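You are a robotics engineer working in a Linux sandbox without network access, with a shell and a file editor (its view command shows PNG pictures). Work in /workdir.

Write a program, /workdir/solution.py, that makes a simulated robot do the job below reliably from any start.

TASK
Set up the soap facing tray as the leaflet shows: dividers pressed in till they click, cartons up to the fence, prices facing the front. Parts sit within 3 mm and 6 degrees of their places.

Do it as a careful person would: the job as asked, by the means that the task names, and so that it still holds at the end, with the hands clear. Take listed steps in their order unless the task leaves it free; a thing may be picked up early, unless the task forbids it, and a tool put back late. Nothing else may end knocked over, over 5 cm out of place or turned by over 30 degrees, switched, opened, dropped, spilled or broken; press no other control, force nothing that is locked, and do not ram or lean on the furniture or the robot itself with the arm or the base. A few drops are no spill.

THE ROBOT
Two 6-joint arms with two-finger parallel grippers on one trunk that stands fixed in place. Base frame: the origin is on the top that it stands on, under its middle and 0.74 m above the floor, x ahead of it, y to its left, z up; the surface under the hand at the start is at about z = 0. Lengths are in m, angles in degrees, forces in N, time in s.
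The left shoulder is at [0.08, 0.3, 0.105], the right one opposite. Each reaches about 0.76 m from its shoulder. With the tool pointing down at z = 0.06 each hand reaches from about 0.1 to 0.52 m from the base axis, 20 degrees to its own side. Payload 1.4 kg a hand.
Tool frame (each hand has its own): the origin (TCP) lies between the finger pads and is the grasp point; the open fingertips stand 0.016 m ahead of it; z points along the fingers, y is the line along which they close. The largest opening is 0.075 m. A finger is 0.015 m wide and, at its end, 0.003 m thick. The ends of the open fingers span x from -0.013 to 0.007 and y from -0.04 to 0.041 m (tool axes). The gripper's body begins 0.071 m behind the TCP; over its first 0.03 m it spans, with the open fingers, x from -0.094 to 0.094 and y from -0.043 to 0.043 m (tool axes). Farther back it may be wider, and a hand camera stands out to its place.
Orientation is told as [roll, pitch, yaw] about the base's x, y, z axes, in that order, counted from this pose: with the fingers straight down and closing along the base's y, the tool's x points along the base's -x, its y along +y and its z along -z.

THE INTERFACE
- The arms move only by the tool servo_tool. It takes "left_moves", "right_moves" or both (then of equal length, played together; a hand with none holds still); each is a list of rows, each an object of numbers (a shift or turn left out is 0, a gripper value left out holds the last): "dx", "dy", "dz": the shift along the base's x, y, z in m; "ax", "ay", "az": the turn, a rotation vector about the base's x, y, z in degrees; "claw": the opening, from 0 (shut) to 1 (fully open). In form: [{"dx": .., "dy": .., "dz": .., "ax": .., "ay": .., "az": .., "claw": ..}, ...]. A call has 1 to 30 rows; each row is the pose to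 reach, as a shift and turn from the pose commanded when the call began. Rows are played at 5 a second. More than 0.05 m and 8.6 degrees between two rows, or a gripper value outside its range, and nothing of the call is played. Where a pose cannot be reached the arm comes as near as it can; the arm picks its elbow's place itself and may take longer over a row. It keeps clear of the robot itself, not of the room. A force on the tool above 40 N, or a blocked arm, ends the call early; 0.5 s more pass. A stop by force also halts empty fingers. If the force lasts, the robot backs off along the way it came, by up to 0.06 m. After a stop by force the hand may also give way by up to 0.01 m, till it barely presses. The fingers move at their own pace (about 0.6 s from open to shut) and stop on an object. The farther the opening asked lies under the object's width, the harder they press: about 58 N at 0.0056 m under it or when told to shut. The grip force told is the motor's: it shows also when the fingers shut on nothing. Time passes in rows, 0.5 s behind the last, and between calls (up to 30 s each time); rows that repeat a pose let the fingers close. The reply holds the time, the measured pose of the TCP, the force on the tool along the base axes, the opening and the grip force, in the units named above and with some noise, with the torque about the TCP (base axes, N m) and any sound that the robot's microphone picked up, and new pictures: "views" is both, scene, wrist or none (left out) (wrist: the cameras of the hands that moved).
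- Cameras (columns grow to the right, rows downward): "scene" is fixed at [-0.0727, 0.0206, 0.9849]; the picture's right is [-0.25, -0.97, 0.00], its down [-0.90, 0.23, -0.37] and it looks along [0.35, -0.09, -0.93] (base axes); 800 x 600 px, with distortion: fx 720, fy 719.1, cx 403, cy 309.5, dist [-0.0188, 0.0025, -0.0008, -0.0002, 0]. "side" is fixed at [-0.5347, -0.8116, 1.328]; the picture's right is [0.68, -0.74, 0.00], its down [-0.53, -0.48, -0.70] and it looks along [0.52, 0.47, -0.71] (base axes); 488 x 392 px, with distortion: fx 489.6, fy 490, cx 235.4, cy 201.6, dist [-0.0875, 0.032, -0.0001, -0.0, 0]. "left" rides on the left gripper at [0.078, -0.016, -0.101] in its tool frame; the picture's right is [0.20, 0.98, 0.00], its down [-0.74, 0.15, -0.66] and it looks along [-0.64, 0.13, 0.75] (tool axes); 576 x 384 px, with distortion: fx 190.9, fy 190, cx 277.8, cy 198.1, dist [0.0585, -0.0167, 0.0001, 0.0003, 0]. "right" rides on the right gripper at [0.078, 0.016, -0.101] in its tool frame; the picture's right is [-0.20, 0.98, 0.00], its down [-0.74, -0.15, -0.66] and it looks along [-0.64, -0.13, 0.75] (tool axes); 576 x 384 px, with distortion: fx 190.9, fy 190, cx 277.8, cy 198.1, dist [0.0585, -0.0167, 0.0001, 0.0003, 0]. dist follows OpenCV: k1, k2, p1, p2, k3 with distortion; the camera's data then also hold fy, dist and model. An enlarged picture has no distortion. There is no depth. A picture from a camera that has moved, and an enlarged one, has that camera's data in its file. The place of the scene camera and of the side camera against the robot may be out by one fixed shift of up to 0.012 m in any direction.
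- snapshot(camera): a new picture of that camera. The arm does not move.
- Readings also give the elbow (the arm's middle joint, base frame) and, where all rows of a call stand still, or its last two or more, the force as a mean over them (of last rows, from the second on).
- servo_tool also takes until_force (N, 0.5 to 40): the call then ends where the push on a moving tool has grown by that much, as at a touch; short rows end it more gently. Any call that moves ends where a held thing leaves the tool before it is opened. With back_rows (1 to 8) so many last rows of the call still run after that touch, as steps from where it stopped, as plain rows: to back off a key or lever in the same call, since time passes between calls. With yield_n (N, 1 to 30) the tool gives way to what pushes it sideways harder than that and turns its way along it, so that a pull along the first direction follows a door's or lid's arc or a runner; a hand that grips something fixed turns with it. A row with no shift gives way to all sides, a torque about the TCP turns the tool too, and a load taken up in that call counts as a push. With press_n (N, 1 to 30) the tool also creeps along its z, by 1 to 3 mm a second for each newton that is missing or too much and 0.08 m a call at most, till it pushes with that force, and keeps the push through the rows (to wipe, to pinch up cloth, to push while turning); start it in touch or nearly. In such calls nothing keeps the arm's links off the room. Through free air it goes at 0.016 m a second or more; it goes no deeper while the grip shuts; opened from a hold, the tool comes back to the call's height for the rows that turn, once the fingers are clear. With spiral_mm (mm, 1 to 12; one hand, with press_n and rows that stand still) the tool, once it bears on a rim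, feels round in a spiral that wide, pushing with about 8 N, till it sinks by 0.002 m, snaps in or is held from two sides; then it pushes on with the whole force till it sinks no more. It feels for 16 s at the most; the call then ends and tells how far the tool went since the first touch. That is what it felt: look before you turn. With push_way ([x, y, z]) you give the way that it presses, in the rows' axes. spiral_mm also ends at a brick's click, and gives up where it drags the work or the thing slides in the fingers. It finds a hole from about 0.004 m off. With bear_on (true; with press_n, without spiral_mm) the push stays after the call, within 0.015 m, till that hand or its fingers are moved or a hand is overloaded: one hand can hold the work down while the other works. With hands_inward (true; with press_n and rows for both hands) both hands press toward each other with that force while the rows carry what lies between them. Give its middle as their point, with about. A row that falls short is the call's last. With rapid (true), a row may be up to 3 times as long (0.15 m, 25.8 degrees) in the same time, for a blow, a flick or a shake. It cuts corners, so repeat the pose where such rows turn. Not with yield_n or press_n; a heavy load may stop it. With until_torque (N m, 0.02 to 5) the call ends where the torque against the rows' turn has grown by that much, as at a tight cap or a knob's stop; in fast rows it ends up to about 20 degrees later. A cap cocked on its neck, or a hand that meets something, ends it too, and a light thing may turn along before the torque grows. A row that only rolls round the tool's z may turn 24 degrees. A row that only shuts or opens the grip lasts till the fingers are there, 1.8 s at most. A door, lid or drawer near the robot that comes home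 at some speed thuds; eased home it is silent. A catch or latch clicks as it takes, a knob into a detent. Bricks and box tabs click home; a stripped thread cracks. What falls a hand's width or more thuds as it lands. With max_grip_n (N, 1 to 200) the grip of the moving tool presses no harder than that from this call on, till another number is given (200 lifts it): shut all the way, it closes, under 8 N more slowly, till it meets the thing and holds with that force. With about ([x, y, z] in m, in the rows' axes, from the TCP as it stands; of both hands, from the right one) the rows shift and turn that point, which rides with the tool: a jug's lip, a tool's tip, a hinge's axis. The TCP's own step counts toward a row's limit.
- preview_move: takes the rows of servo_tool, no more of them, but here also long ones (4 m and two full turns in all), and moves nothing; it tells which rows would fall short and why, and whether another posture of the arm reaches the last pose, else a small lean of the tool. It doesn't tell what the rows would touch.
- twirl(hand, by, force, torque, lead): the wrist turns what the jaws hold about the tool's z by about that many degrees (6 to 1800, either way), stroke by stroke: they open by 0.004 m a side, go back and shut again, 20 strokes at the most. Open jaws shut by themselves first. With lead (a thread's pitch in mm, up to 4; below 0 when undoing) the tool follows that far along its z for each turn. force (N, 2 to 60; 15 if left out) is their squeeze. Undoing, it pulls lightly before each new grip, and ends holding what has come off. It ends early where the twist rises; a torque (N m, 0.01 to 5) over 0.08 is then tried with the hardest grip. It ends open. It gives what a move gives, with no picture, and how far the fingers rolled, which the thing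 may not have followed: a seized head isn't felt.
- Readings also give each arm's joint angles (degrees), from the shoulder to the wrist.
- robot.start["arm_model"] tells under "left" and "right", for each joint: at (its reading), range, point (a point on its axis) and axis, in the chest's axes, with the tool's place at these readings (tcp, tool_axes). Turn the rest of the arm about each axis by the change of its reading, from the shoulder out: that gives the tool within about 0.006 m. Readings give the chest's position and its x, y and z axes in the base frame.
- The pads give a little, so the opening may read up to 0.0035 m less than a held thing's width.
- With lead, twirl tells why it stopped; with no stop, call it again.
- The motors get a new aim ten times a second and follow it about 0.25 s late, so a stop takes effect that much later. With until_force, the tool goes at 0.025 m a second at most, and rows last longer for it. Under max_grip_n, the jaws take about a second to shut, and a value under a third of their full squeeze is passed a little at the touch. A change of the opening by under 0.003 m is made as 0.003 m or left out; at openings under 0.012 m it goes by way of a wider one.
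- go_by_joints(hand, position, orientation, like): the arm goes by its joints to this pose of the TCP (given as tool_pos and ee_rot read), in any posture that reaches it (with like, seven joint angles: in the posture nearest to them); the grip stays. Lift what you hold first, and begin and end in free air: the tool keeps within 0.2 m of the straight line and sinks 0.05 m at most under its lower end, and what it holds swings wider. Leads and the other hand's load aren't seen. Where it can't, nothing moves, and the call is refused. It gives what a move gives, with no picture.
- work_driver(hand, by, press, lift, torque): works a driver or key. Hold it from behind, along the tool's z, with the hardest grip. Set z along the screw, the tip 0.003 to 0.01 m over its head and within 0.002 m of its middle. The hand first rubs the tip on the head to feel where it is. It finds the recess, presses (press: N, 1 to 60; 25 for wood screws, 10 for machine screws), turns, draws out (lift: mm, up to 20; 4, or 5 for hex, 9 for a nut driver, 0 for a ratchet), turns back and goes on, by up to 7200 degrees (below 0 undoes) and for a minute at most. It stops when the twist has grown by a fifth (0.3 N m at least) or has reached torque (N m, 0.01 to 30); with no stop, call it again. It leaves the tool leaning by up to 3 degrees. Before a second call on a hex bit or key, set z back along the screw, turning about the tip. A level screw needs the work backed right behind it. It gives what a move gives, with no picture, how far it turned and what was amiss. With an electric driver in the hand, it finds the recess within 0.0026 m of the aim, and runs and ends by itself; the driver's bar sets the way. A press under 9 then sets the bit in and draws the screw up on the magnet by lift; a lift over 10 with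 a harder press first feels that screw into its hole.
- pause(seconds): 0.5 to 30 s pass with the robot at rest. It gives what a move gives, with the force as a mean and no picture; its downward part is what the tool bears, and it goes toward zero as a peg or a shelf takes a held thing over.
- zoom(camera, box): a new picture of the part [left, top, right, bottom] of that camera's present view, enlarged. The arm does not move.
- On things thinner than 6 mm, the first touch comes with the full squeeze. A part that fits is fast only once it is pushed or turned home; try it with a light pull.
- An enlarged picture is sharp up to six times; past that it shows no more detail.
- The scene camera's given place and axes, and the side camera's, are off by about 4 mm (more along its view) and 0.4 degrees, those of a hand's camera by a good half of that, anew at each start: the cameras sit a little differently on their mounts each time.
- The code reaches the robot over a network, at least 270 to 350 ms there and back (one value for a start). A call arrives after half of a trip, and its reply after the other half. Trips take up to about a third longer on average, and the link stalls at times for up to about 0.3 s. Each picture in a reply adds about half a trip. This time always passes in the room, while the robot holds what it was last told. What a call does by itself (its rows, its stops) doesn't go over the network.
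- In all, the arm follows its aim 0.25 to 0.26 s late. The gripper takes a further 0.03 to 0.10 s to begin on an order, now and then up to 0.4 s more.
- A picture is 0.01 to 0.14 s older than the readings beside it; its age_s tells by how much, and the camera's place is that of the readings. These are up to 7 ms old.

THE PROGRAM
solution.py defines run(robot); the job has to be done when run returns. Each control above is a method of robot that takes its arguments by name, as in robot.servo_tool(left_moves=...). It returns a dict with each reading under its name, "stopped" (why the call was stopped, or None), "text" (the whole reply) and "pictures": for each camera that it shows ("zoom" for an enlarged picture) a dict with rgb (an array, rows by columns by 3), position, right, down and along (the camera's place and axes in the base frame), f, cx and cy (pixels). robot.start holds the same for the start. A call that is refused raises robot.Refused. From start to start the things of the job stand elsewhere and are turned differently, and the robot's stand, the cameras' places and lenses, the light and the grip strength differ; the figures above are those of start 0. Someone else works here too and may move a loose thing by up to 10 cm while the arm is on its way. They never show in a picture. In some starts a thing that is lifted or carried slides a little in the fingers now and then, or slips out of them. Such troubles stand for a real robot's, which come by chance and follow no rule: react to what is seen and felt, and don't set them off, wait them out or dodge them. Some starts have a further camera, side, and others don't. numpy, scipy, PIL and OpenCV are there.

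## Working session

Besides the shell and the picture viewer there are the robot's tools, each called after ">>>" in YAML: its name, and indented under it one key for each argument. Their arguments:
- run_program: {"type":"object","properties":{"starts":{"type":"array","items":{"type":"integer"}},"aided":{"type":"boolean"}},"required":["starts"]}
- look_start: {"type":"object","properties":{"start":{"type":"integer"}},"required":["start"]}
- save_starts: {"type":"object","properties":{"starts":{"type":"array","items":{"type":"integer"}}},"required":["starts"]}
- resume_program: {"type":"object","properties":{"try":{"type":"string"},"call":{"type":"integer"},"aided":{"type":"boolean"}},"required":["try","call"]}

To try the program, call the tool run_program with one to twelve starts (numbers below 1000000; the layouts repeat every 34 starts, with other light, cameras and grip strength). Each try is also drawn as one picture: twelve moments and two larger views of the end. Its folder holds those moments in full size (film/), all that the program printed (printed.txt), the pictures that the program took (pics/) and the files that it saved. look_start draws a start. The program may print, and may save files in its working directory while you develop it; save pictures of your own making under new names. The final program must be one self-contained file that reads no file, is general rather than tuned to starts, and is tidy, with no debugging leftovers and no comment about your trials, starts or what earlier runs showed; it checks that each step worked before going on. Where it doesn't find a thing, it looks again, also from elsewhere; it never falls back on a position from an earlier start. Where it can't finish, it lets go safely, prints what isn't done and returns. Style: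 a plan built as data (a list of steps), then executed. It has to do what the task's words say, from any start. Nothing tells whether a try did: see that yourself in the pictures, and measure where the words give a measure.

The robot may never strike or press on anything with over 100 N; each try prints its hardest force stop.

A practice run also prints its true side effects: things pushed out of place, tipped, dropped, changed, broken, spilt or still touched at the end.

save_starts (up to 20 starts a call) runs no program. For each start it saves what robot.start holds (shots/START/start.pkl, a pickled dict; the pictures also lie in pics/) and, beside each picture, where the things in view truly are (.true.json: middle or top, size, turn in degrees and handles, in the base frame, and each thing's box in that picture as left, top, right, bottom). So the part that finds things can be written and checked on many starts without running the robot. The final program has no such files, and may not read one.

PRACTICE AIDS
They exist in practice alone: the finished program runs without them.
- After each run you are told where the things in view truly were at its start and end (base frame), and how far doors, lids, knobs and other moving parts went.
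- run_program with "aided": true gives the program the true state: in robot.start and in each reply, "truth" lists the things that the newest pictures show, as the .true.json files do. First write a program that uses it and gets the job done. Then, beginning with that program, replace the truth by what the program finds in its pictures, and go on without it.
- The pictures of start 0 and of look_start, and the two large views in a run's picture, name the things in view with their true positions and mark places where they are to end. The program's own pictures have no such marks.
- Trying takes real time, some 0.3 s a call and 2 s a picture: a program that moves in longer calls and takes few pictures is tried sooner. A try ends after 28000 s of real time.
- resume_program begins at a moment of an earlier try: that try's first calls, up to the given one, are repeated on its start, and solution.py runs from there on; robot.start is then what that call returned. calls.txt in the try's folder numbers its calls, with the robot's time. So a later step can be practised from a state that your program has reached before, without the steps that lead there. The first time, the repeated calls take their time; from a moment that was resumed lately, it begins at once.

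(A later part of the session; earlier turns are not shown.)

```bash
cd /workdir && cat src/f_world.py src/j_job0.py src/m_job.py dev/head.py dev/lib.py
```

```text
# ---------------------------------------------------------------- where everything is

def resting(name, *turns):
    """Poses on the table, one for each of the given turns."""
    return [moved(T, -Z * apply(T, SHAPES[name].corners)[:, 2].min()) for T in turns]


def flat_freedom(things, shift_by, turn_by, lift=0.0, tilt=0.0):
    return Freedom(things, frame(None, things[0].place), (shift_by, shift_by, lift, tilt, tilt, turn_by))


def joined(*parts):
    return Shape([Solid(apply(pose, s.corners) / MM, s.paint) for name, pose in parts for s in SHAPES[name].solids])


UPRIGHT, ON_BACK, ON_FACE = np.eye(4), turn(X, -np.pi / 2), turn(X, np.pi / 2)
HALF_TURNS = [turn(axis, np.pi) for axis in (Z, X, Y)]
SIX_SIDES = [UPRIGHT, ON_BACK, ON_FACE, turn(Y, -np.pi / 2), turn(Y, np.pi / 2), HALF_TURNS[1]]

# What comes as one: its name, the paint to look for, that paint's area from above, and its members.
GROUPS = [
    ("tray", "plate", 0.03, [("tray", UPRIGHT)]),
    ("stand", "red", 0.002, [("stand", UPRIGHT), ("fence", shift(0, 0, 0.0225))]),
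    ("rack", "wood", 0.015, [("rack", UPRIGHT)] + [("divider", shift(x * MM, 0, 0.033)) for x in RACK_SLOTS]),
    ("rail", "wood", 0.006, [("rail", UPRIGHT)])]

# The parts by paint: name, how many, and how they lie if they come loose.
LOOSE = {
    "blue": [("sled", 3, [UPRIGHT])], "white": [("divider", 4, [])], "red": [("fence", 1, [])],
    **{paint: [(f"{paint} carton", 2, [UPRIGHT]), (f"{paint} ticket", 1, [ON_BACK])] for paint in LANES}}
# The turns after which a part has nearly the same outline, but is another way round.
MISTAKABLE = {"divider": HALF_TURNS[1:2], "fence": [], "carton": HALF_TURNS[1:2], "sled": [], "ticket": HALF_TURNS}
TURN_DOUBT = {"tray": 0.02, "stand": 0.02, "rail": 0.02, "rack": 0.03, "fence": 0.03, "sled": 0.05, "divider": 0.05}


def turn_price_up(view, ticket):
    """Turns a ticket whose label shows so that the heavy print of the price lies in the label's lower half."""
    spots = np.mgrid[-11:11.1:0.5, -5.4:-5:1, 1:6.1:0.5].reshape(3, -1).T * MM
    upper, lower = (view.colours(view.project(apply(ticket.pose, spots * (1, 1, s)))[0]).mean() for s in (1, -1))
    if unit(ticket.place - view.pose[:3, 3]) @ ticket.pose[:3, 1] > 0.5 and lower > upper:
        ticket.pose = ticket.pose @ HALF_TURNS[2]


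def best_fit(view, around, part, poses, spread, tries=6):
    """Fits a part from each of these poses, free to turn and shift every way. Gives the best share, and its pose."""
    results = []
    for pose in poses:
        trial = Thing(part.name, pose)
        for scale in (1, 0.4):
            fit = Fit([view], around + [trial], [trial], [Freedom([trial], shift(*apply(trial.pose, trial.shape.middle)), scale * np.asarray(spread))], tries)
        results.append((fit.share(trial) * min(1.0, fit.count.get(trial, 0) / 60), len(results), trial))
    share, _, trial = max(results)
    if part.kind == "ticket":
        turn_price_up(view, trial)
    return share, trial.pose


class World:
    """The things on the table, as the cameras show them."""

    def __init__(self):
        self.things, self.groups, self.suspects = [], {group[0]: group for group in GROUPS}, set()
        self.fast, self.unseen, self.backdrop = [], [], None

    def named(self, name):
        return [t for t in self.things if t.name == name]

    def riders(self, holder):
        """The parts that stand in a tray, rack or stand."""
        def stands_in(part):
            local = apply(inv(holder.pose), part.place)
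            return (np.abs(local[:2]) < holder.shape.hi[:2]).all() and local[2] < 0.056

        return [t for t in self.things if holder.name in self.groups and t.name not in (*self.groups, "leaflet") and stands_in(t)]

    def is_fast(self, thing):
        """Whether this is a divider in a socket that has clicked."""
        return thing.kind == "divider" and any(norm((tray.pose @ seat)[:3, 3] - thing.place) < 0.01 for tray in self.named("tray") for seat in self.fast)

    def forget(self, thing):
        """Gives up the place of a thing. A holder will be looked for with what stood in it."""
        lost = [thing] + self.riders(thing)
        if thing.name in self.groups:
            self.groups[thing.name] = *self.groups[thing.name][:3], [(t.name, inv(thing.pose) @ t.pose) for t in lost]
        self.things = [t for t in self.things if t not in lost]

    def review(self, camera, view, blockers, held):
        """Checks each thing against a view, and forgets those that are gone.

        What is on the tray, and what seems to have moved, is looked at closely."""
        seated = [t for tray in self.named("tray") for t in self.riders(tray) if t not in held and not self.is_fast(t)]
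        close = {*self.suspects, *seated, *(self.named("tray") if seated else ())}
        self.unseen = []
        for thing in sorted(self.things, key=lambda t: t.name not in self.groups):
            if thing not in self.things or thing in held or thing.name == "leaflet" or self.is_fast(thing):
                continue
            if thing in close or not self.is_steady(view, thing, blockers):
                thing.doubt = max(0.4 * MM if thing in seated else 1.6 * MM, thing.astray * 2 * MM)
                if not self.is_there(camera, thing, blockers):
                    trace('FORGET', thing.name)  #DBG
                    self.forget(thing)
                    self.unseen += [thing] * (thing in seated and not thing.astray)
        self.suspects = set()

    def is_there(self, camera, thing, blockers):
        """Fits a thing, with what stands in it, near its known place. The farther off it is found, the better it has to fit."""
        group = {t: t.pose for t in [thing] + self.riders(thing)}
        for doubt in (1, 3):
            share = self.inspect(camera, list(group), blockers, doubt)
            trace('   inspect' if thing in self.suspects or doubt > 1 else '   seated', thing.name, share and round(share, 2), np.round(gap(group[thing], thing.pose)[[0, 1, 5]] * 1000, 1), seat_error(self, thing))  #DBG
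            if share is not None and share > 0.42 + min(0.15, 30 * norm(thing.place - group[thing][:3, 3])):
                return True
            for t, pose in group.items():
                t.pose = pose
            if share is None:
                return True
        return False

    def is_steady(self, view, thing, blockers):
        """Whether a view shows the thing at its place, or at least nothing against that."""
        fit = Fit([view], self.things + blockers, [thing], [flat_freedom([thing], 0.0015, 0.015)], pitch=2.5)
        fit.undo()
        trace('   review', thing.name, round(fit.share(thing), 2), fit.count.get(thing, 0), np.round(fit.freedoms[0].change[:2] * 1000, 1)) if not fit.share(thing) > 0.5 else 0  #DBG
        return fit.count.get(thing, 0) < 25 or (fit.share(thing) > 0.45 and norm(fit.freedoms[0].change[:2]) < 0.003)

    def is_complete(self):
        return all(self.named(name) for name in (*self.groups, "leaflet")) and not any(self.missing(paint) for paint in LOOSE)

    def inspect(self, camera, things, blockers, doubt=1.0):
        """Fits things that move as one to an enlarged picture; gives the share of their edges that it shows, or None if they are hidden."""
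        view, first = camera.close_up(corners_of(things)), things[0]
        around = [t for t in self.things if t not in things] + blockers
        fit = Fit([view], around + things, things, [flat_freedom(things, 0.003 * doubt, TURN_DOUBT.get(first.kind, 0.1))], round(8 * doubt))
        if first.kind == "ticket" and first.pose[2, 1] < -0.7:
            turn_price_up(view, first)
        return fit.share(*things) if sum(fit.count.values()) >= 30 else None

    def find_leaflet(self, survey, blockers):
        """Finds the leaflet, which faces the robot, by its coloured drawings and then by its outline, in light or in shade."""
        shape, stack = joined(("leaflet", UPRIGHT)), survey.evidence(1.0)
        shape.middle = np.array([0.106, 0.016, 0.033])
        found = [survey.match(shape, "green", [UPRIGHT], seed, stack, np.arange(-93, -86, 3) * DEG, 0.02)
                 for seed in survey.seeds("green", 0.0005, 14)]
        pose, agree = max(found, key=lambda f: f[1], default=(None, 0))
        if agree > 0.3:
            sheets = [Thing("sheet", pose, sheet) for sheet in SHEETS]
            scores = [Fit([survey.view], self.things + blockers + [t], [t], [flat_freedom([t], 0.008, 0.04)], 8).score for t in sheets]
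            trace('leaflet', round(agree, 2), np.round(scores))  #DBG
            self.things.append(Thing("leaflet", sheets[np.argmax(scores)].pose))
            survey.claim(self.things[-1])

    def find_group(self, camera, survey, blockers, name, paint, area, members):
        shape, stack, found = joined(*members), survey.evidence(1.0), []
        for seed in survey.seeds(paint, area, 6):
            pose, agree = survey.match(shape, paint, [UPRIGHT], seed, stack, np.arange(-np.pi, 0, 6 * DEG))
            for flip in ((0, np.pi) if name == "tray" else (0,)) if agree > 0.15 else ():
                things = [Thing(n, pose @ turn(Z, flip) @ T) for n, T in members]
                fit = Fit([survey.view], self.things + things + blockers, things, [flat_freedom(things, 0.005, 0.04)], 8)
                found.append((agree + 0.7 * max(fit.share(t) for t in things[:2]), len(found), agree, things))
        found = sorted(found, reverse=True)[:3]
        found = [(agree + (self.inspect(camera, things, blockers) or 0), k, agree, things)
                 for score, k, agree, things in found if score > max(0.4, found[0][0] - 0.3)]
        trace(name, np.round([f[0] for f in found], 2))  #DBG
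        SCORES.append((name, sorted([f[0] for f in found])[::-1][:1]))  #DBG
        if found and max(found)[0] > 0.7:
            self.things += max(found)[3]
            for thing in max(found)[3]:
                survey.claim(thing)

    def find_loose(self, camera, survey, blockers, paint):
        """Adds the best match of a missing part that lies on the table as usual; tells whether there was one."""
        stack, found = survey.evidence(0.6), []
        for seed in survey.seeds(paint, 0.001, 8):
            for name, usual in self.missing(paint):
                for rest in resting(name, *usual):
                    for half in (0, np.pi) if name == "sled" else (0,):
                        turns = half + np.arange(0, np.pi, 12 * DEG)
                        pose, agree = survey.match(SHAPES[name], paint, [rest], seed, stack, turns)
                        if agree > 0.15:
                            thing = Thing(name, pose)
                            fit = Fit([survey.view], self.things + [thing] + blockers, [thing], [flat_freedom([thing], 0.003, 0.1)], 6)
                            found.append((agree + 0.7 * fit.share(thing), len(found), agree, thing))
        found = sorted(found, reverse=True)[:4]
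        trace(paint, [(f[3].kind, round(f[0], 2)) for f in found])  #DBG
        found = [(0.6 * agree + (self.inspect(camera, [thing], blockers) or 0), k, agree, thing)
                 for score, k, agree, thing in found if score > max(0.4, found[0][0] - 0.3)]
        trace('   ', [(f[3].kind, round(f[0], 2), round(f[2], 2)) for f in found])  #DBG
        if not found or max(found)[0] < 0.75:
            return False
        SCORES.append((max(found)[3].name, [max(found)[0]]))  #DBG
        self.things.append(max(found)[3])
        survey.claim(self.things[-1])
        return True

    def find_astray(self, camera, survey, blockers, paint):
        """Adds the best match of a missing part that lies anyhow; tells whether there was one."""
        view, around, found = survey.view, self.things + blockers, []
        seen, against = survey.unexplained(paint, around)
        if self.backdrop and camera.name == "scene":
            seen = seen * (1 - self.backdrop[paint])
        size = 0.001 * view.f / view.pose[2, 3]
        if paint in LANES:
            seen = cv2.morphologyEx(seen, cv2.MORPH_CLOSE, np.ones((int(27 * size) | 1,) * 2, np.uint8))
        dense, relief = cv2.GaussianBlur(seen, (0, 0), (25 if paint in ("red", "blue", "white") else 12) * size), Relief(self.things)
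        for _ in range(3):
            _, peak, _, seed = cv2.minMaxLoc(dense)
            cv2.circle(dense, seed, int(60 * size), 0, -1)
            for name, _ in self.missing(paint) if peak > 0.06 else ():
                found += [(score / size ** 2, len(found) + k, name, pose)
                          for k, (score, pose) in enumerate(likely_poses(view, seen - against, relief, name, seed))]
        fits = []
        for score, k, name, pose in sorted(found, reverse=True)[:12]:
            part = Thing(name, pose)
            if score > max(60, 0.55 * max(found)[0]):
                close = camera.close_up(part.corners, 6)
                share, part.pose = best_fit(close, around, part, [pose @ T for T in [UPRIGHT] + MISTAKABLE[part.kind]], [0.003] * 3 + [5 * DEG] * 3)
                fits.append((share + 0.3 * (score / max(found)[0] - 1), k, part))
        trace('astray', paint, [round(f[0]) for f in sorted(found, reverse=True)[:4]], [(round(f[0], 2), f[2].kind, np.round(f[2].place * 1000).tolist(), np.round(f[2].pose[2, :3], 1).tolist()) for f in sorted(fits, reverse=True)[:3]])  #DBG
        if not fits or max(fits)[0] < 0.5:
            return False
        part = max(fits)[2]
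        part.astray, part.doubt = True, 3 * MM
        self.things.append(part)
        survey.claim(part)
        return True

    def missing(self, paint):
        return [(name, usual) for name, count, usual in LOOSE[paint] if len(self.named(name)) < count]

    def restore(self, test):
        """Takes back parts that could not be made out in the tray, if they have not turned up elsewhere and pass a test."""
        for part in self.unseen:
            if part not in self.things and any(name == part.name for paint in LOOSE for name, _ in self.missing(paint)) and test(part):
                trace('RESTORE', part.name)  #DBG
                self.things.append(part)

    def search(self, camera, view, blockers):
        """Looks in a camera's view for whatever has no known place. What the first search leaves over is no part of the kit."""
        survey = Survey(view, blockers + self.things + self.unseen)
        if not self.named("leaflet"):
            self.find_leaflet(survey, blockers)
        for group in self.groups.values():
            if not self.named(group[0]):
                self.find_group(camera, survey, blockers, *group)
        for paint in LOOSE if not self.backdrop or camera.name != "scene" else ():
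            while self.missing(paint) and self.find_loose(camera, survey, blockers, paint):
                pass
        for paint in sorted(LOOSE, key=lambda paint: sum(part.name in dict(self.missing(paint)) for part in self.unseen) >= len(self.missing(paint))):
            while self.missing(paint) and self.find_astray(camera, survey, blockers, paint):
                self.restore(lambda part: self.is_there(camera, part, blockers))
        self.restore(lambda part: True)
        if not self.backdrop and self.is_complete() and camera.name == "scene":
            self.backdrop = {paint: cv2.dilate(survey.maps[paint] * survey.open, np.ones((3, 3), np.uint8)).clip(0, 1) for paint in LOOSE}
        return survey

# ---------------------------------------------------------------- the plan

# The leaflet's steps in their order. Each lists its parts, with the place of each one's middle on the tray (mm).
PLAN = [
    [("divider", (x, 3.4, 33)) for x in SOCKETS],
    [("sled", (x, -21, 37)) for x in LANES.values()],
    [("fence", (0, FENCE_Y, 27.5))],
    [(f"{paint} ticket", (x, FENCE_Y, 40)) for paint, x in LANES.items()],
    [(f"{paint} carton", (x, -28, 50)) for paint, x in LANES.items()],
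    [(f"{paint} carton", (x, 3.4, 50)) for paint, x in LANES.items()]]

# ---------------------------------------------------------------- the job

class Job(Hands):
    """Works through a plan. Whether a step is done is judged anew from what the cameras show after every move."""

    TRIES, REFITS = 12, 3

    def __init__(self, robot):
        super().__init__(robot)
        self.steps, self.tries, self.refits = [], Counter(), Counter()

    def seat(self, step):
        return self.tray.pose @ shift(*np.array(step[1]) * MM)

    def occupant(self, step):
        """The part that stands at the step's place, well or badly."""
        near = [t for t in self.world.named(step[0]) if norm(t.place[:2] - self.seat(step)[:2, 3]) < 0.015]
        return near[0] if near else None

    def misfit(self, step):
        """How far the step's part is off its place; infinite if it is not in its seat."""
        part = self.occupant(step) if self.world.named("tray") else None
        if part is None or any(arm.load is part for arm in self.arms):
            return np.inf
        if part.kind == "divider" and self.world.is_fast(part):
            return 0.0
        seats = [self.seat(step) @ T for T in [UPRIGHT] + ALIKE[part.kind]]
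        off = min((strays(part, seat) for seat in seats if is_near(part.pose, seat)), default=np.inf)
        return max(off, 0.01) if part.kind == "divider" else off

    def is_done(self, step):
        return self.misfit(step) < 1.9 * MM

    def next_step(self):
        """The first step that is not done, leaving out those whose part is in its seat and cannot be bettered."""
        return next((step for step in self.steps if not self.is_done(step)
                     and (self.misfit(step) == np.inf or self.refits[step] < self.REFITS)), None)

    def route(self, step):
        """The legs that bring the step nearer to being done."""
        self.look_for("tray")
        placed = [self.occupant(other) for other in self.steps if other != step and self.misfit(other) < 0.01]
        self.look_for(step[0], 1 + sum(part.name == step[0] for part in placed))
        loose = [t for t in self.world.things if t.kind in HOLDS and t not in placed]
        held = [arm.load for arm in self.arms if arm.load]
        parts = held or [t for t in loose if t.name == step[0] and self.occupant(step) in (None, t)]
        planners = [Planner(self.arms, self.world.things, self.clutter, self.tried, part, self.seat(step)) for part in parts]
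        for planner in sorted(planners, key=lambda p: (p.direct[0], norm(p.part.place - self.seat(step)[:3, 3]))):
            price, legs = planner.route(loose) if planner.part.name == step[0] else planner.put_away()
            if legs:
                trace('route', round(price, 1), legs[0].part.name, np.round(legs[0].part.place, 3), [(leg.arm.side, np.round(leg.tool[:3, 1:], 2).T.tolist()) for leg in legs], 'last' if legs[-1].is_last else np.round(legs[-1].to[:3, 3], 3), 'in place' * legs[0].in_place)  #DBG
                return legs
        self.world.suspects.update(parts)
        raise Trouble(f"no hand can bring the {step[0]} to its place")

    def regroup(self):
        """Clears the view and looks at the table."""
        for _ in range(3):
            try:
                self.withdraw()
                return self.survey()
            except Trouble as trouble:
                trace('TROUBLE', trouble)  #DBG
                print(f"While drawing back: {trouble}.")
        raise Trouble("the hands cannot get clear")

    def farthest_first(self, stage):
        """Of parts that are alike, the one with the longest way goes first: it has the choice, and empty slots to rest in."""
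        parts = self.world.named(stage[0][0])
        if not parts or any(step[0] != stage[0][0] for step in stage):
            return stage
        return sorted(stage, key=lambda step: -sum(norm(t.place - self.seat(step)[:3, 3]) for t in parts))

    def work_through(self, plan):
        self.regroup()
        for stage in plan:
            self.steps += self.farthest_first(stage)
            while step := self.next_step():
                self.tries[step] += 1
                self.refits[step] += self.misfit(step) < np.inf
                trace('=====', step, self.tries[step], round(_tm.time() - _T0))  #DBG
                save_state(self)  #DBG
                if self.tries[step] > self.TRIES:
                    raise Trouble(f"the {step[0]} cannot be brought to its place")
                try:
                    self.go(self.route(step))
                except Trouble as trouble:
                    trace('TROUBLE', trouble)  #DBG
                    if 'nowhere' in str(trouble) and self.tries[step] > 1: raise  #DBG
                    print(f"At the {step[0]}: {trouble}.")
                self.regroup()

    def finish(self):
        """Sets down whatever is still held, and takes the hands clear."""
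        for _ in range(3):
            try:
                self.withdraw()
                for part in [arm.load for arm in self.arms if arm.load]:
                    legs = Planner(self.arms, self.world.things, self.clutter, self.tried, part, part.pose).put_away()[1]
                    if legs:
                        self.go(legs)
                        self.withdraw()
                return
            except Trouble as trouble:
                print(f"While finishing: {trouble}.")


def run(robot):
    job = Job(robot)
    try:
        job.begin()
        job.work_through(PLAN)
    except Trouble as trouble:
        print(f"Giving up: {trouble}.")
    job.finish()
    for step in (step for stage in PLAN for step in stage if not job.is_done(step)):
        print(f"Not done: the {step[0]} at {step[1]} mm on the tray.")
import pickle as _pk, time as _tm, os as _os
SCORES=[]; _N=[0,0]; _TRUTH=[[]]; _T0=_tm.time()
np.set_printoptions(linewidth=200,suppress=True)
def trace(*a):
    with open('trace.txt','a') as f: print(f'[{_N[0]}]',*a,file=f)
def logcall(name,args,reply):
    _N[0]+=1
    if reply.get('truth'):
        _TRUTH[0]=reply['truth']; _os.makedirs('cases',exist_ok=True); _pk.dump(reply['truth'],open(f'cases/{_N[0]}.truth','wb'))
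    with open('texts.txt','a') as f: print(_N[0],name,{k:(v if not k.endswith('moves') else len(v)) for k,v in args.items()},reply['text'].replace('\n',' | '),file=f)
    if 'heard' in reply['text']: trace('HEARD',reply['text'].partition('heard:')[2].split('\n')[0])
    if reply['stopped']: trace('STOPPED',reply['stopped'])
def _overlay(view,things,chosen,im=None,col=(0,255,0)):
    im=view.rgb[...,::-1].copy() if im is None else im
    for u in Edges(view,things,chosen,pitch=3).uv: im[int(round(u[1])),int(round(u[0]))]=col
    return im
def _truth_error(rig,part):
    T=_TRUTH[0]
    if isinstance(T,dict): T=T.get('things',T)
    try:
        tr=[t for t in T if 'base' in t['name']]
        c=[t for t in T if t['name'].split()[-1]==part.kind]
        if not tr or not c: return ''
        P=shift(*tr[0]['centre'][:2],0)@turn(Z,tr[0]['yaw']*DEG)
        mine=apply(inv(rig.tray.pose),part.place)
        yaw=turn(Z,heading(rig.tray.pose[:3,0])); P=shift(*tr[0]['centre'][:2],0)@yaw
        t=min(c,key=lambda t:norm(apply(inv(P),t['centre'])-mine))
        true=apply(inv(P),t['centre'])
        return f" true {np.round(true*1000,1)} tilt {t['tilt']} est-true {np.round((mine-true)*1000,1)}" if norm(mine-true)<0.03 else ''
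    except Exception as e: return repr(e)
def loglook(rig,arm,view,things,fit,seen):
    _os.makedirs('looks',exist_ok=True); cv2.imwrite(f'looks/{_N[0]:04d}.jpg',_overlay(view,things,fit.chosen),[cv2.IMWRITE_JPEG_QUALITY,92,cv2.IMWRITE_JPEG_SAMPLING_FACTOR,cv2.IMWRITE_JPEG_SAMPLING_FACTOR_444])
    k=(1e3,)*3+(57.3,)*3; main=fit.chosen[-1]
    trace('look',arm.side[0],'OK' if seen else 'FAILED',' '.join(f'{t.kind[:3]}:{fit.share(t):.2f}/{fit.count.get(t,0)}' for t in fit.chosen),'hand',np.round(fit.freedoms[-1].change*k,1),*(['grip' if arm.load else 'part',np.round(fit.freedoms[-2].change*k,1)] if len(fit.freedoms)>1 else []),_truth_error(rig,main))
_OFF=[0]
_ARMKEYS='q aim mount ahead behind opening parked in_step shut grip first_grip force torque'.split()
def _state(J):
    T=J.world.things; ix=lambda t: T.index(t) if t in T else None
    return dict(things=[(t.name,t.pose,t.doubt,t.astray) for t in T],eye=J.eye.pose,steps=J.steps,fast=J.world.fast,groups=J.world.groups,tried=[(J.arms.index(a),k,p) for a,k,p in J.tried],
        arms=[dict({k:getattr(a,k) for k in _ARMKEYS},load=ix(a.load),leg=a.leg and (a.leg.tool,a.leg.width,a.leg.depth),offset=(a.offset.state,a.offset.cover,a.offset.last)) for a in J.arms])
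def save_state(J):
    _os.makedirs('states',exist_ok=True)
    if not _os.path.exists('states/start.pkl'): _pk.dump(dict(J.robot.start),open('states/start.pkl','wb'))
    _pk.dump(dict(_state(J),clutter=(J.clutter.height.astype(np.float32),J.clutter.away),backdrop=J.world.backdrop and {k:v.astype(np.float16) for k,v in J.world.backdrop.items()}),open(f'states/{_N[0]}.pkl','wb'))
def save_case(J,arm,target,doubt,zoom):
    if _OFF[0]: return
    _os.makedirs('cases',exist_ok=True)
    _pk.dump(dict(_state(J),arm=J.arms.index(arm),target=target and J.world.things.index(target),doubt=doubt,zoom=zoom),open(f'cases/{_N[0]+1}.pkl','wb'))
class _Shim:
    def __init__(self,robot,start): self.__dict__.update(robot=robot,start=start)
    def __getattr__(self,k): return getattr(self.robot,k)
def load_state(robot,run,call,kind='states'):
    d=f'/workdir/runs/{run}/states'; S=_pk.load(open(f'{d}/../{kind}/{call}.pkl','rb')); J=Job(_Shim(robot,_pk.load(open(f'{d}/start.pkl','rb'))))
    T=J.world.things=[Thing(*t[:2]) for t in S['things']]; J.eye.pose=S['eye']; J.clutter.height,J.clutter.away=S.get('clutter',(J.clutter.height,J.clutter.away)); J.S=S; J.world.backdrop=S.get('backdrop') and {k:v.astype(np.float32) for k,v in S['backdrop'].items()}; J.steps=S['steps']; J.world.fast=S['fast']; J.world.groups=S['groups']; J.tried=[(J.arms[a],k,p) for a,k,p in S['tried']]
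    for t,s in zip(T,S['things']): t.doubt=s[2]; t.astray=len(s)>3 and s[3]
    for a,D in zip(J.arms,S['arms']):
        for k in _ARMKEYS: setattr(a,k,D[k])
        a.load=None if D['load'] is None else T[D['load']]; a.offset.state,a.offset.cover,a.offset.last=D['offset']; a.leg=D['leg'] and Leg(a,a.load,*D['leg'])
    _N[0]=call
    return J
def seat_error(world,part):
    class R: tray=world.named('tray')[0] if world.named('tray') else None
    return _truth_error(R,part) if R.tray and part is not R.tray else ''
import glob,sys,time,pickle,json
sys.path.insert(0,'/workdir/dev')
SCORES=[]
def trace(*a):
    if len(sys.argv)==2: print(*a)
for _f in sorted(glob.glob('/workdir/src/*.py')): exec(compile(open(_f).read(),_f,'exec'))
from mont import mont
from truth import truth,start
def overlay(view,things,chosen=None,scale=1,gamma=1.0,im=None,col=(0,255,0)):
    if im is None:
        im=(255*(view.rgb[...,::-1]/255.)**gamma).astype(np.uint8)
        im=cv2.resize(im,None,fx=scale,fy=scale,interpolation=cv2.INTER_CUBIC)
    e=Edges(view,things,chosen or things,pitch=2)
    for u in e.uv:
        x,y=np.rint((u+.5)*scale-.5).astype(int); im[y:y+1+(scale>1),x:x+1+(scale>1)]=col
    return im
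def true_things(T):
    out=[]
    for t in T:
        n=t['name']; c=t['centre']; P=shift(*c)@turn(Z,t['yaw']*DEG)
        if 'base' in n: out.append(Thing('tray',shift(c[0],c[1],0)@turn(Z,t['yaw']*DEG)))
        elif 'ticket' in n: out.append(Thing(n.split()[0]+' ticket',P@turn(X,-t['tilt']*DEG)))
        elif 'carton' in n: out.append(Thing(n.split()[0]+' carton',P))
        else: out.append(Thing(n.split()[-1],P))
    return out
def logcall(*a): pass
def loglook(*a): pass
def save_case(*a): pass
def offline(run,call,kind='states',robot=None):
    g={}; src=open('/workdir/dev/head.py').read(); exec(src[src.index('_ARMKEYS='):src.index('def seat_error')],globals()); globals().update(_pk=pickle,_N=[0],_OFF=[1])
    return load_state(robot,run,call,kind)
np.set_printoptions(linewidth=200,suppress=True,precision=2)
def seat_error(*a): return ''
import os
def picture_of(run,call):
    d=f'/workdir/runs/{run}'; calls=[int(l.split()[0]) for l in open(d+'/texts.txt') if l.split()[1] in('zoom','snapshot')]
    files=sorted((f for f in glob.glob(d+'/pics/*.json') if not os.path.basename(f).startswith('000')),key=lambda f:int(os.path.basename(f).split('_')[0]))
    f=files[calls.index(call)]; P=json.load(open(f)); P['rgb']=cv2.imread(f[:-4]+'png')[...,::-1].copy(); return P
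```

```bash
cd /workdir && cat src/k_rig.py src/l_skill.py
```

```text
# ---------------------------------------------------------------- seeing and getting about

class Rig:
    """The two arms and the cameras, with what they know of the table."""

    GRIP_DOUBT = np.array([1.1 * MM, 0.4 * MM, 0.9 * MM, 0.4 * DEG, 0.9 * DEG, 0.4 * DEG])
    SLIP_DOUBT = np.array([4 * MM, 0.3 * MM, 4 * MM, 0.3 * DEG, 6 * DEG, 0.3 * DEG])

    def __init__(self, robot):
        self.robot, self.world, self.clutter, self.clicked = robot, World(), Clutter(), False
        self.arms = [Arm(self.call, robot.start, side) for side in ("left", "right")]
        self.scene = Camera(self.call, "scene", robot.start["pictures"]["scene"], lambda view: self.eye.pose)
        self.eye = Thing("eye", self.scene.whole.given, FIXTURES[0].shape)

    def call(self, name, **arguments):
        try:
            reply = getattr(self.robot, name)(**arguments)
        except self.robot.Refused as refusal:
            raise Trouble(f"{name} was refused: {refusal}") from refusal
        logcall(name, arguments, reply)  #DBG
        self.clicked |= any(sound in reply["text"].partition("heard:")[2] for sound in ("snap", "click"))
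        for arm in self.arms:
            arm.read(reply)
        return reply

    @property
    def tray(self):
        return self.world.named("tray")[0]

    def other(self, arm):
        return self.arms[arm is self.arms[0]]

    def bodies(self):
        """The robot's own parts as things. Loads are brought to where their hands are."""
        for arm in self.arms:
            if arm.load:
                arm.load.pose = arm.pose @ arm.grip
        return [thing for arm in self.arms for thing in arm.body()]

    # -- moving

    def mover(self, arm, opening=None):
        self.bodies()
        things = [t for t in self.world.things if t is not arm.load] + self.other(arm).body()
        return Mover(arm, things, max(arm.opening, opening or 0), arm.load, arm.grip)

    def swing(self, arm, q, opening=None):
        if np.abs(q - arm.q).max() > 1.5 * DEG or opening is not None:
            arm.follow(np.linspace(arm.q, q, 12), opening=opening)

    def rise(self, arm):
        """Takes the hand up to where it can travel."""
        q = self.mover(arm).raised(arm.q)
        if q is None:
            raise Trouble(f"the {arm.side} hand finds no way up")
        self.swing(arm, q)
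        if not arm.in_step:
            arm.jump(q)

    def back_off(self, arm):
        """Takes a hand straight out of a tight place: upwards or, if it is empty, along its fingers."""
        mover, options = self.mover(arm), []
        for way in [Z] + [-arm.pose[:3, 2]] * (arm.load is None):
            poses = np.array([moved(arm.pose, way * d) for d in np.arange(0, 0.091, 0.01)])
            q, margin = arm.joints(poses)
            room = mover.room(q[:1 + np.cumprod(margin[1:] > -DEG).sum()])
            last = min([*np.flatnonzero(room > 0.008), len(room) - 1])
            options.append((room[:last + 1].min() + min(room[last], 0.008) + 0.001 * way[2], last, poses[last]))
        _, last, pose = max(options, key=lambda option: option[0])
        if last:
            arm.line(pose, free=False)

    def travel(self, arm, q, opening=None):
        """Goes up and across to a high posture."""
        self.rise(arm)
        for posture in self.mover(arm, opening).way(arm.q, q):
            self.swing(arm, posture, opening)

    def come_over(self, arm, T, opening=None):
        """Travels to high above a pose."""
        q, margin = arm.joints(T)
        q = self.mover(arm, opening).raised(q) if margin > 0 else None
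        if q is None:
            raise Trouble(f"the {arm.side} hand cannot come over its goal")
        self.travel(arm, q, opening)

    def come_down(self, arm, T):
        q, margin = arm.joints(T)
        if margin < -DEG or not self.mover(arm).is_clear(arm.q, q, spare=4 * MM):
            raise Trouble(f"the {arm.side} hand has no free way down")
        self.swing(arm, q)

    def rest_posture(self, arm):
        foot = arm.chain.points[0] * (1, 1, 0)
        return arm.chain.solve(shift(*foot) @ turn(Z, 105 * DEG * arm.sign) @ frame(rot(-30 * DEG * Y) @ TOOL_DOWN, (0.25, 0, 0.25)))

    def park(self, arm):
        if not arm.parked:
            self.travel(arm, self.rest_posture(arm))
            arm.parked = True

    # -- the hand cameras

    def look(self, arm, target=None, doubt=None, zoom=2.2):
        """Learns from a hand picture where the hand and its load are; and the target, if its place has a doubt.

        Tells whether the picture shows the load and the target."""
        save_case(self, arm, target, doubt, zoom)  #DBG
        cover, grip = arm.offset.expect(arm.q), arm.grip
        self.bodies()
        held, targets = [arm.load] * bool(arm.load), [target] * bool(target)
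        spots = corners_of(held + targets)
        near = np.linalg.norm(spots - arm.pose[:3, 3], axis=1)
        spots = spots[near < near.min() + 0.11]
        view = arm.camera.close_up(np.vstack([spots + d for d in (-0.008, 0.008)]), zoom, anew=True)
        arm.grip = arm.first_grip
        hand = self.bodies()[2 * self.arms.index(arm)]
        things = self.world.things + [hand] + self.other(arm).body()
        marks = [t for t in self.world.things if t not in (*held, target, self.other(arm).load) and t.name != "leaflet"
                 and view.inside(view.project(t.corners)[0]).mean() > (0.1 if t.name == "tray" else 0.3)]
        marks = sorted(marks, key=lambda t: (t.name != "tray", norm(t.place - hand.place)))[:4]
        freedoms = [flat_freedom([t], t.doubt, t.doubt / norm(t.shape.hi[:2]), 0.3 * MM) for t in marks if t.name != "tray"]
        freedoms += [Freedom(targets, shift(*target.place), doubt)] if doubt is not None else []
        freedoms += [Freedom(held, hand.pose, self.GRIP_DOUBT)] if held else []
        freedoms += [Freedom([view, hand] + held, shift(*hand.place), cover)]
        fit = Fit([view], things, marks + targets + held, freedoms, tries=10)
        shares = [fit.share(t) for t in targets] + [self.check_grip(arm, view, things, hand, fit.share(t)) for t in held]
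        loglook(self, arm, view, things, fit, min(shares) > 0.4)  #DBG
        if min(shares) <= 0.4:
            fit.undo()
            arm.grip = grip
            return False
        for t in marks:
            t.pose = fit.before.get(t, t.pose)
        if doubt is not None:
            target.doubt = min(target.doubt, 0.8 * MM)
        arm.offset.learn(hand.pose, fit.doubt(freedoms[-1]))
        if held:
            arm.grip = inv(hand.pose) @ arm.load.pose
        return True

    def check_grip(self, arm, view, things, hand, share):
        """Takes a new grip for true if the load has clearly slid in the fingers. Gives the share of its edges that show."""
        for wider in (1, 3):
            fit = Fit([view], things, [arm.load], [Freedom([arm.load], hand.pose, wider * self.SLIP_DOUBT)], tries=12 * wider)
            trace('   slip?', round(share, 2), round(fit.share(arm.load), 2), np.round(fit.freedoms[0].change * (1e3, 1e3, 1e3, 57, 57, 57), 1))  #DBG
            if fit.share(arm.load) > max(share + 0.15, 0.5) and wider * norm(fit.freedoms[0].value) > 0.4:
                trace('SLID')  #DBG
                arm.first_grip = inv(hand.pose) @ arm.load.pose
                return fit.share(arm.load)
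            fit.undo()
            if share > 0.5:
                break
        return share

    def must_see(self, arm, target=None, doubt=None):
        """Looks, and once more with a wider view and wider doubts if it has to."""
        if not (self.look(arm, target, doubt) or self.look(arm, target, None if doubt is None else 10 * doubt, zoom=1.4)):
            self.world.suspects.add(target)
            names = " and the ".join(t.name for t in (arm.load, target) if t)
            raise Trouble(f"the {arm.side} camera does not show the {names} as expected")

    def fit_mount(self, arm, views):
        """Finds how the camera sits on the hand, from the outline of the open fingers."""
        fingers = Thing("fingers", shift(0, 0, 1), Shape([s for side in SIDES for s in finger_solids(side, arm.opening, 0)]))
        for view in views:
            view.pose = fingers.pose @ arm.given_mount
        fit = Fit(views, [fingers], [fingers], [Freedom(views, views[0].pose, [2 * MM] * 3 + [0.25 * DEG] * 3)], tries=10)
        trace('mount', arm.side, round(fit.share(fingers), 2), np.round(gap(arm.given_mount, inv(fingers.pose) @ views[0].pose) * 1000, 1))  #DBG
        if fit.share(fingers) > 0.3:
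            arm.mount = inv(fingers.pose) @ views[0].pose

    # -- the scene camera

    def level(self):
        """Finds the scene camera's height and tilt from the sizes that known things have in its pictures."""
        views = [view for _, _, view in self.scene.kept]
        things = [t for t in self.world.things if t.name != "leaflet"]
        freedoms = [flat_freedom([t], 0.004, 0.01) for t in things]
        tilt = Freedom(views + [self.eye], shift(*self.tray.place), (0, 0, 0.012, 0.5 * DEG, 0.5 * DEG, 0))
        for _ in range(2):
            Fit(views, self.world.things + self.bodies(), things, freedoms + [tilt], pitch=8, reach=5)
            trace('level', np.round(tilt.change * 1000, 1))  #DBG
            freedoms = [flat_freedom([t], 0.004, 0.01) for t in things]
            tilt = Freedom(views + [self.eye], shift(*self.tray.place), (0, 0, 0.006, 0.3 * DEG, 0.3 * DEG, 0))

    def survey(self):
        """With the arms out of the way: checks the things' places, and searches for those that have none."""
        view, bodies = self.scene.shot(), self.bodies()
        self.world.review(self.scene, view, bodies, [arm.load for arm in self.arms])
        if not self.world.is_complete():
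            self.clutter = Clutter(self.world.search(self.scene, view, bodies))

    def lookout(self, arm, place, lean, roll):
        """Brings the hand high over a place, or as near to it as it can come."""
        out = (place - arm.chain.points[0]) * (1, 1, 0)
        place = place - unit(out) * max(0, norm(out) - 0.4)
        T = shift(*place) @ turn(Z, heading(out)) @ turn(Y, -lean * DEG) @ turn(Z, roll * DEG) @ frame(TOOL_DOWN)
        self.travel(arm, arm.joints(T)[0], None if arm.load else Arm.FULL)

    def look_for(self, name, count=1):
        """Goes round the table with the hand cameras until so many things of this name have been found."""
        for (x, y, roll), arm in product(LOOKOUTS, self.arms):
            if len(self.world.named(name)) < count:
                self.park(self.other(arm))
                self.lookout(arm, np.array([x, y * arm.sign, 0.2]), 18, roll * arm.sign)
                known = list(self.world.things)
                self.world.search(arm.camera, arm.camera.shot().from_above(), self.bodies())
                for thing in set(self.world.things) - set(known):
                    thing.doubt = 5 * MM
        if len(self.world.named(name)) < count:
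            raise Trouble(f"the {name} is nowhere in sight")

    def begin(self):
        """Clears the view, finds the things, and lets each hand camera find its bearings on the tray."""
        for arm in self.arms:
            arm.jump(arm.chain.solve(moved(arm.pose, (-0.04, 0, 0.09, 0, -25 * DEG, 0))))
            self.fit_mount(arm, [arm.camera.close_up(apply(arm.pose, FINGERTIPS), anew=True)])
            self.swing(arm, self.rest_posture(arm))
            arm.parked = True
        self.survey()
        self.look_for("tray")
        self.level()
        for arm in self.arms:
            self.park(self.other(arm))
            for ahead, aside, height, lean, roll in BEARINGS:
                self.lookout(arm, self.tray.place + (ahead, aside * arm.sign, height), lean, roll)
                self.look(arm, self.tray, zoom=1.3)


# Where a hand goes to search the table (x, y, roll), and to see the tray (its offsets from the tray, lean, roll).
LOOKOUTS = [(0.35, 0.4, 0), (0.33, 0.15, 0), (0.33, 0.3, 90), (0.33, 0.3, -90), (0.22, 0.1, -100), (0.24, 0.42, 100)]
BEARINGS = [(-0.06, 0.03, 0.2, 25, 0), (-0.05, 0.07, 0.16, 20, 40), (-0.03, 0, 0.15, 25, -35)]
FINGERTIPS = np.array([[x, y, z] for x, z in ((6, 18), (-50, -32), (8, -32)) for y in (-52, 52)]) * MM

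# ---------------------------------------------------------------- handling parts

# For each kind: the grip (N); the heights over its seat (m) at which it meets its guides and at which it is surely
# between them; how closely it is aimed (m); and along which of its own axes its seat does not hold it.
Handling = namedtuple("Handling", "grip entry inside aim loose")
HANDLING = {"divider": Handling(200, 0.0141, 0.0092, 0.0005, (0, 0, 0)), "fence": Handling(200, 0.017, 0.0125, 0.0006, (0, 0, 0)),
            "ticket": Handling(40, 0.0153, 0.0108, 0.0005, (1, 0, 0)), "sled": Handling(200, 0.004, 0.0025, 0.0003, (0, 1, 0)),
            "carton": Handling(22, 0.0, 0.003, 0.0007, (1, 1, 0))}
# Where to aim on one try after another, in steps of twice the aim's tolerance.
SEARCH = [(0, 0), (0, 0), (1, 1), (-1, -1), (1, -1), (-1, 1), (2, 0), (-2, 0), (0, 2), (0, -2)]
# A carton comes down in the middle of the room that its lane has: how far behind its place, and how high over it (m).
LANE_DESCENT = [(0.01, 0.062), (0.007, 0.034), (0.006, 0.008)]
PINCH = np.array([[x, y, z] for x, z in ((0, 14), (-12, -10), (12, -10)) for y in (-15, 15)]) * MM


def box_corners(shape):
    return np.array([[x, y, z] for x in (shape.lo[0], shape.hi[0]) for y in (shape.lo[1], shape.hi[1]) for z in (shape.lo[2], shape.hi[2])])


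def resting_doubt(part, by):
    """The covariance of a part's shifts and turns where it rests. A plate in a slot can also lean."""
    cover = np.diag(np.square([by, by, 0.3 * MM, 0.2 * DEG, 0.2 * DEG, by / 0.045]))
    if part.kind in ("divider", "fence"):
        length = part.pose[:3, np.argmax(part.shape.hi)]
        cover[3:, 3:] += np.outer(length, length) * (1.5 * DEG) ** 2
    return cover


def levelled(pose, seat, loose=(1, 1, 0)):
    """The pose as level as a seat, and off it only along the seat's loose axes."""
    d = gap(UPRIGHT, inv(seat) @ pose)
    return seat @ moved(UPRIGHT, np.r_[d[:3] * loose, 0, 0, d[5] * loose[0] * loose[1]])


def strays(part, seat):
    """How far a part is off its seat in the ways that the seat leaves to it. A degree counts as half a millimetre."""
    d = gap(UPRIGHT, inv(seat) @ part.pose)
    return max(norm(d[:3] * HANDLING[part.kind].loose), abs(d[5]) / DEG * 0.5 * MM)


class Hands(Rig):
    """Takes parts, hands them over and puts them in. Grasps stay in `tried` unless they have worked."""

    def __init__(self, robot):
        super().__init__(robot)
        self.tried = []

    def close_on(self, leg):
        arm, part, arm.leg = leg.arm, leg.part, leg
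        arm.set_fingers(0.0, max_grip_n=HANDLING[part.kind].grip)
        trace('closed', arm.opening, leg.width)  #DBG
        if not leg.width - 0.0035 < arm.opening < leg.width + 0.003:
            self.world.suspects.add(part)
            raise Trouble(f"the {arm.side} fingers did not close on the {part.name}")
        off = gap(np.eye(4), inv(part.pose @ leg.tool) @ arm.pose)
        arm.load = part
        arm.grip = arm.first_grip = inv(leg.tool @ moved(np.eye(4), off * (1, 0, 1, 0, 1, 0)))

    def let_go(self, arm, pose):
        """Opens the fingers and draws them off the part, which comes to rest at this pose."""
        arm.load.pose, arm.load = pose, None
        arm.set_fingers(opened(arm.leg.width, Planner.RELEASE), max_grip_n=200)
        arm.line(moved(arm.pose, Z * (arm.leg.depth + 0.014)), free=False)

    def leave(self, arm, pose):
        """Lets go of a part that is to be taken again, and looks where it has come to rest."""
        part = arm.load
        arm.relax()
        self.let_go(arm, moved(pose, gap(pose, arm.pose @ arm.grip) * (1, 1, 0, 0, 0, 1)))
        self.must_see(arm, part, resting_doubt(part, 1.2 * MM))

    def take(self, leg):
        """Grasps a part where it rests, and lifts it unless it is only to be shifted."""
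        arm, part = leg.arm, leg.part
        hover = max(leg.rise_in, leg.depth + 0.01)
        self.tried.append((arm, part.kind, part.pose @ leg.tool))
        self.park(self.other(arm))
        self.come_over(arm, moved(part.pose @ leg.tool, Z * hover), opened(leg.width, leg.gap))
        self.must_see(arm, part, resting_doubt(part, 1.3 * part.doubt))
        self.come_down(arm, moved(part.pose @ leg.tool, Z * hover))
        self.must_see(arm, part, resting_doubt(part, 1.2 * part.doubt))
        tool = part.pose @ leg.tool
        arm.line(moved(tool, Z * (leg.depth + 0.004)))
        arm.trim(moved(tool, Z * (leg.depth + 0.004)), PINCH, np.tile((1, 1, 0.3), (len(PINCH), 1)), 0.0012)
        arm.line(tool, free=False)
        arm.trim(tool, PINCH, np.ones_like(PINCH), 0.0015, most=2, free=False)
        trace('at grasp', np.round(gap(arm.pose, tool) * 1000, 1))  #DBG
        if norm(gap(arm.pose, tool)[:3]) > 0.0045:
            raise Trouble(f"something keeps the {arm.side} fingers from the {part.name}")
        self.close_on(leg)
        if not leg.in_place:
            arm.line(moved(arm.pose, Z * leg.rise_in), free=False)
        self.tried.pop()

    def hand_over(self, giving, taking):
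        """Passes the part from one hand to the other in the air."""
        giver, taker, part = giving.arm, taking.arm, giving.part
        self.travel(giver, giver.joints(giving.to @ inv(giver.grip))[0])
        self.must_see(giver)
        self.tried.append((taker, part.kind, taking.to @ taking.tool))
        self.travel(taker, taker.joints(part.pose @ taking.tool @ shift(0, 0, -0.05))[0], opened(taking.width, 0.007))
        for back in (taking.depth + 0.008, 0):
            self.look_across(taker, giver)
            taker.line(part.pose @ taking.tool @ shift(0, 0, -back))
            taker.trim(part.pose @ taking.tool @ shift(0, 0, -back), PINCH, np.ones_like(PINCH), 0.001)
        self.close_on(taking)
        giver.load = None
        giver.set_fingers(opened(giving.width, 0.006), max_grip_n=200)
        giver.line(giver.pose @ shift(0, 0, -0.05))
        self.must_see(taker)
        self.tried.pop()

    def look_across(self, taker, giver):
        """Lets one hand's camera find the part that the other holds."""
        self.bodies()
        part, cover = giver.load, giver.offset.expect(giver.q)
        giver.load = None
        try:
            self.must_see(taker, part, cover + np.diag(self.GRIP_DOUBT ** 2))
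            giver.offset.learn(part.pose @ inv(giver.grip), cover / 2)
            giver.grip = inv(giver.pose) @ part.pose
        finally:
            giver.load = part

    def square(self, arm, tool, enough):
        """Trims the hand towards a pose, with most care for the tilt of its load."""
        middle = apply(tool, arm.grip[:3, 3])
        keys = apply(inv(tool), middle + 0.06 * np.array([X, -X, Y, -Y]))
        arm.trim(tool, keys, np.tile((0.6, 0.6, 1), (4, 1)), enough, 4)

    def aim(self, arm, pose, enough):
        """Trims the hand until a drop will bring the lower corners of its load to their places at this pose."""
        corners = box_corners(arm.load.shape)
        corners = corners[corners @ pose[2, :3] < 0]
        keys = np.vstack([corners, corners.mean(0), corners.mean(0) + 0.04 * pose[2, :3]])
        weights = np.array([(1, 1, 0)] * 4 + [(0, 0, 3), (0.25, 0.25, 0)])
        return arm.trim(pose @ inv(arm.grip), apply(arm.grip, keys), weights, enough, 8, drop=True)

    def height(self, arm, seat):
        """How high the load is over a seat."""
        return (arm.pose @ arm.grip)[2, 3] - seat[2, 3]

    def enter(self, arm, seat, holder):
        """Gets the load between its guides. Where it lands on their rim, it is lifted and aimed anew."""
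        rule = HANDLING[arm.load.kind]
        for count, aside in enumerate(SEARCH):
            mark = moved(seat @ shift(*np.multiply(aside, 2 * rule.aim), 0), Z * max(rule.entry - 0.001, 0))
            self.must_see(arm, holder)
            self.square(arm, arm.over(mark @ inv(arm.grip), 0.007), 0.0012)
            left = self.aim(arm, mark, rule.aim)
            arm.drop(self.height(arm, seat) - min(rule.inside, rule.entry) + 0.0035)
            trace('dropped', count, round(left * 1000, 2), np.round(gap(seat, arm.pose @ arm.grip) * 1000, 1), arm.force)  #DBG
            if self.height(arm, seat) > rule.entry + 0.007:
                break
            if self.height(arm, seat) > rule.inside:
                arm.push(7 if rule.entry > 0.01 else 3)
                if rule.entry > 0.01 and self.height(arm, seat) < rule.inside - 0.002:
                    return
                arm.relax()
                trace('pushed', np.round(gap(seat, arm.pose @ arm.grip) * 1000, 1), arm.force)  #DBG
            if self.height(arm, seat) < rule.inside:
                return
            arm.drop(self.height(arm, mark) - 0.007)
        raise Trouble(f"the {arm.load.name} does not go between its guides")

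    def lower(self, arm, seat):
        """Takes the load down between deep guides until it rests."""
        if self.height(arm, seat) > 0.005:
            arm.line(arm.over(seat @ inv(arm.grip), 0.003), free=False)
        if any(HANDLING[arm.load.kind].loose):
            self.aim(arm, seat, 0.0008)
        arm.drop(self.height(arm, seat) + 0.0035)
        trace('down', np.round(gap(seat, arm.pose @ arm.grip) * 1000, 1), arm.force)  #DBG
        if self.height(arm, seat) > 0.006:
            raise Trouble(f"the {arm.load.name} sticks in its guides")

    def slide(self, arm, seat):
        """Shifts the load to its place, in the ways that its seat leaves to it."""
        part, pose = arm.load, arm.pose @ arm.grip
        goal = moved(pose, np.r_[gap(levelled(pose, seat, HANDLING[part.kind].loose), seat)[:3], gap(pose, seat)[3:] * (part.kind == "carton")])
        corners = box_corners(part.shape)
        corners = corners[corners @ seat[2, :3] < 0]
        if strays(Thing(part.name, pose), seat) > 0.9 * MM:
            arm.trim(goal @ inv(arm.grip), apply(arm.grip, corners), np.tile((1, 1, 0.45), (4, 1)), 0.0008, 5, free=False)
        trace('slid', np.round(gap(UPRIGHT, inv(seat) @ pose) * 1000, 1), np.round(gap(UPRIGHT, inv(seat) @ arm.pose @ arm.grip) * 1000, 1))  #DBG

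    def press(self, arm):
        """Pushes the load down harder and harder until it clicks, each time with less of the torque that was felt."""
        rest, lever, torque = arm.aim, arm.pose[:3, :3] @ arm.grip[:3, 3], np.zeros(3)
        for force in (16, 19, 21, 23, 25, 27):
            if not self.clicked:
                arm.push(force, torque - cross(lever, Z * force), rest)
                felt = (arm.torque - cross(lever, arm.force)) * (1, 1, 0)
                trace('press', force, np.round(torque, 2), arm.force, np.round(felt, 2), np.round(arm.pose[:3, 3] * 1000, 1))  #DBG
                torque = np.clip(torque + 0.7 * felt, -0.8, 0.8)

    def bring_over(self, leg):
        """Carries the load to just above its guides; gives its seat."""
        arm, holder, local = leg.arm, leg.holder, inv(leg.holder.pose) @ leg.to
        way = LANE_DESCENT if leg.part.kind == "carton" else [(0, HANDLING[leg.part.kind].entry + 0.007)]

        def tool(behind, height):
            return holder.pose @ shift(0, behind, height) @ local @ inv(arm.grip)

        high = way[0][0], leg.rise_out + 0.004
        self.park(self.other(arm))
        self.come_over(arm, tool(*high))
        self.must_see(arm, holder, None if holder is self.tray else resting_doubt(holder, 1.5 * MM))
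        self.come_down(arm, tool(*high))
        if len(way) > 1:
            self.square(arm, tool(*high), 0.0015)
        for spot in [spot for spot in way[:-1] if spot[1] < high[1]] + way[-1:]:
            arm.line(tool(*spot), 0.006)
            miss = gap(tool(*spot) @ arm.grip, arm.pose @ arm.grip)
            trace('descent', spot, np.round(miss * 1000, 1), arm.force)  #DBG
            if miss[2] > 0.006 or norm(miss[:2]) > 0.008:
                raise Trouble(f"something is in the way of the {leg.part.name}")
        return holder.pose @ local

    def put_in(self, leg):
        """Brings the load down into its seat and lets go. A divider is pressed in if that is its last place."""
        arm, part, rule = leg.arm, leg.part, HANDLING[leg.part.kind]
        self.tried.append((arm, part.kind, leg.to @ leg.tool))
        seat = leg.to if leg.in_place else self.bring_over(leg)
        self.clicked = False
        if not leg.in_place:
            self.enter(arm, seat, leg.holder)
            if rule.entry > 0.01:
                self.lower(arm, seat)
        if not leg.is_last:
            self.leave(arm, seat)
        else:
            if part.kind == "divider":
                self.press(arm)
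                self.world.fast += [inv(self.tray.pose) @ seat] * self.clicked
            arm.relax()
            if any(rule.loose):
                self.slide(arm, seat)
            self.let_go(arm, levelled(arm.pose @ arm.grip, seat, rule.loose))
            trace('RESULT', part.name, self.clicked, np.round(gap(UPRIGHT, inv(seat) @ part.pose) * 1000, 1))  #DBG
            if part.kind == "divider" and not self.clicked:
                raise Trouble("the divider has not clicked")
        self.tried.pop()

    def put_down(self, leg):
        """Sets the load down on a free spot of the table."""
        arm, hover = leg.arm, moved(leg.to, Z * leg.rise_out)
        self.tried.append((arm, leg.part.kind, leg.to @ leg.tool))
        self.come_over(arm, hover @ inv(arm.grip))
        self.look(arm)
        self.come_down(arm, hover @ inv(arm.grip))
        self.look(arm)
        arm.line(arm.over(leg.to @ inv(arm.grip), 0.005))
        arm.drop(self.height(arm, leg.to) + 0.004)
        self.leave(arm, leg.to)
        self.tried.pop()

    def go(self, legs):
        """Moves a part along a route."""
        if not legs[0].arm.load:
            self.take(legs[0])
        if len(legs) > 1:
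            self.hand_over(*legs)
        (self.put_in if legs[-1].holder else self.put_down)(legs[-1])

    def withdraw(self):
        """From wherever they are, and with what they still hold, takes both hands out of the way."""
        for arm in sorted(self.arms, key=lambda arm: arm.load is not None):
            if not arm.in_step:
                arm.relax()
            if arm.has_lost:
                print(f"The {arm.load.name} has slipped out of the {arm.side} hand.")
                self.world.forget(arm.load)
                arm.load = None
            if arm.shut and not arm.load:
                arm.set_fingers(opened(max(arm.opening, arm.leg.width), 0.005), max_grip_n=200)
            if not arm.parked:
                self.back_off(arm)
                self.park(arm)
```

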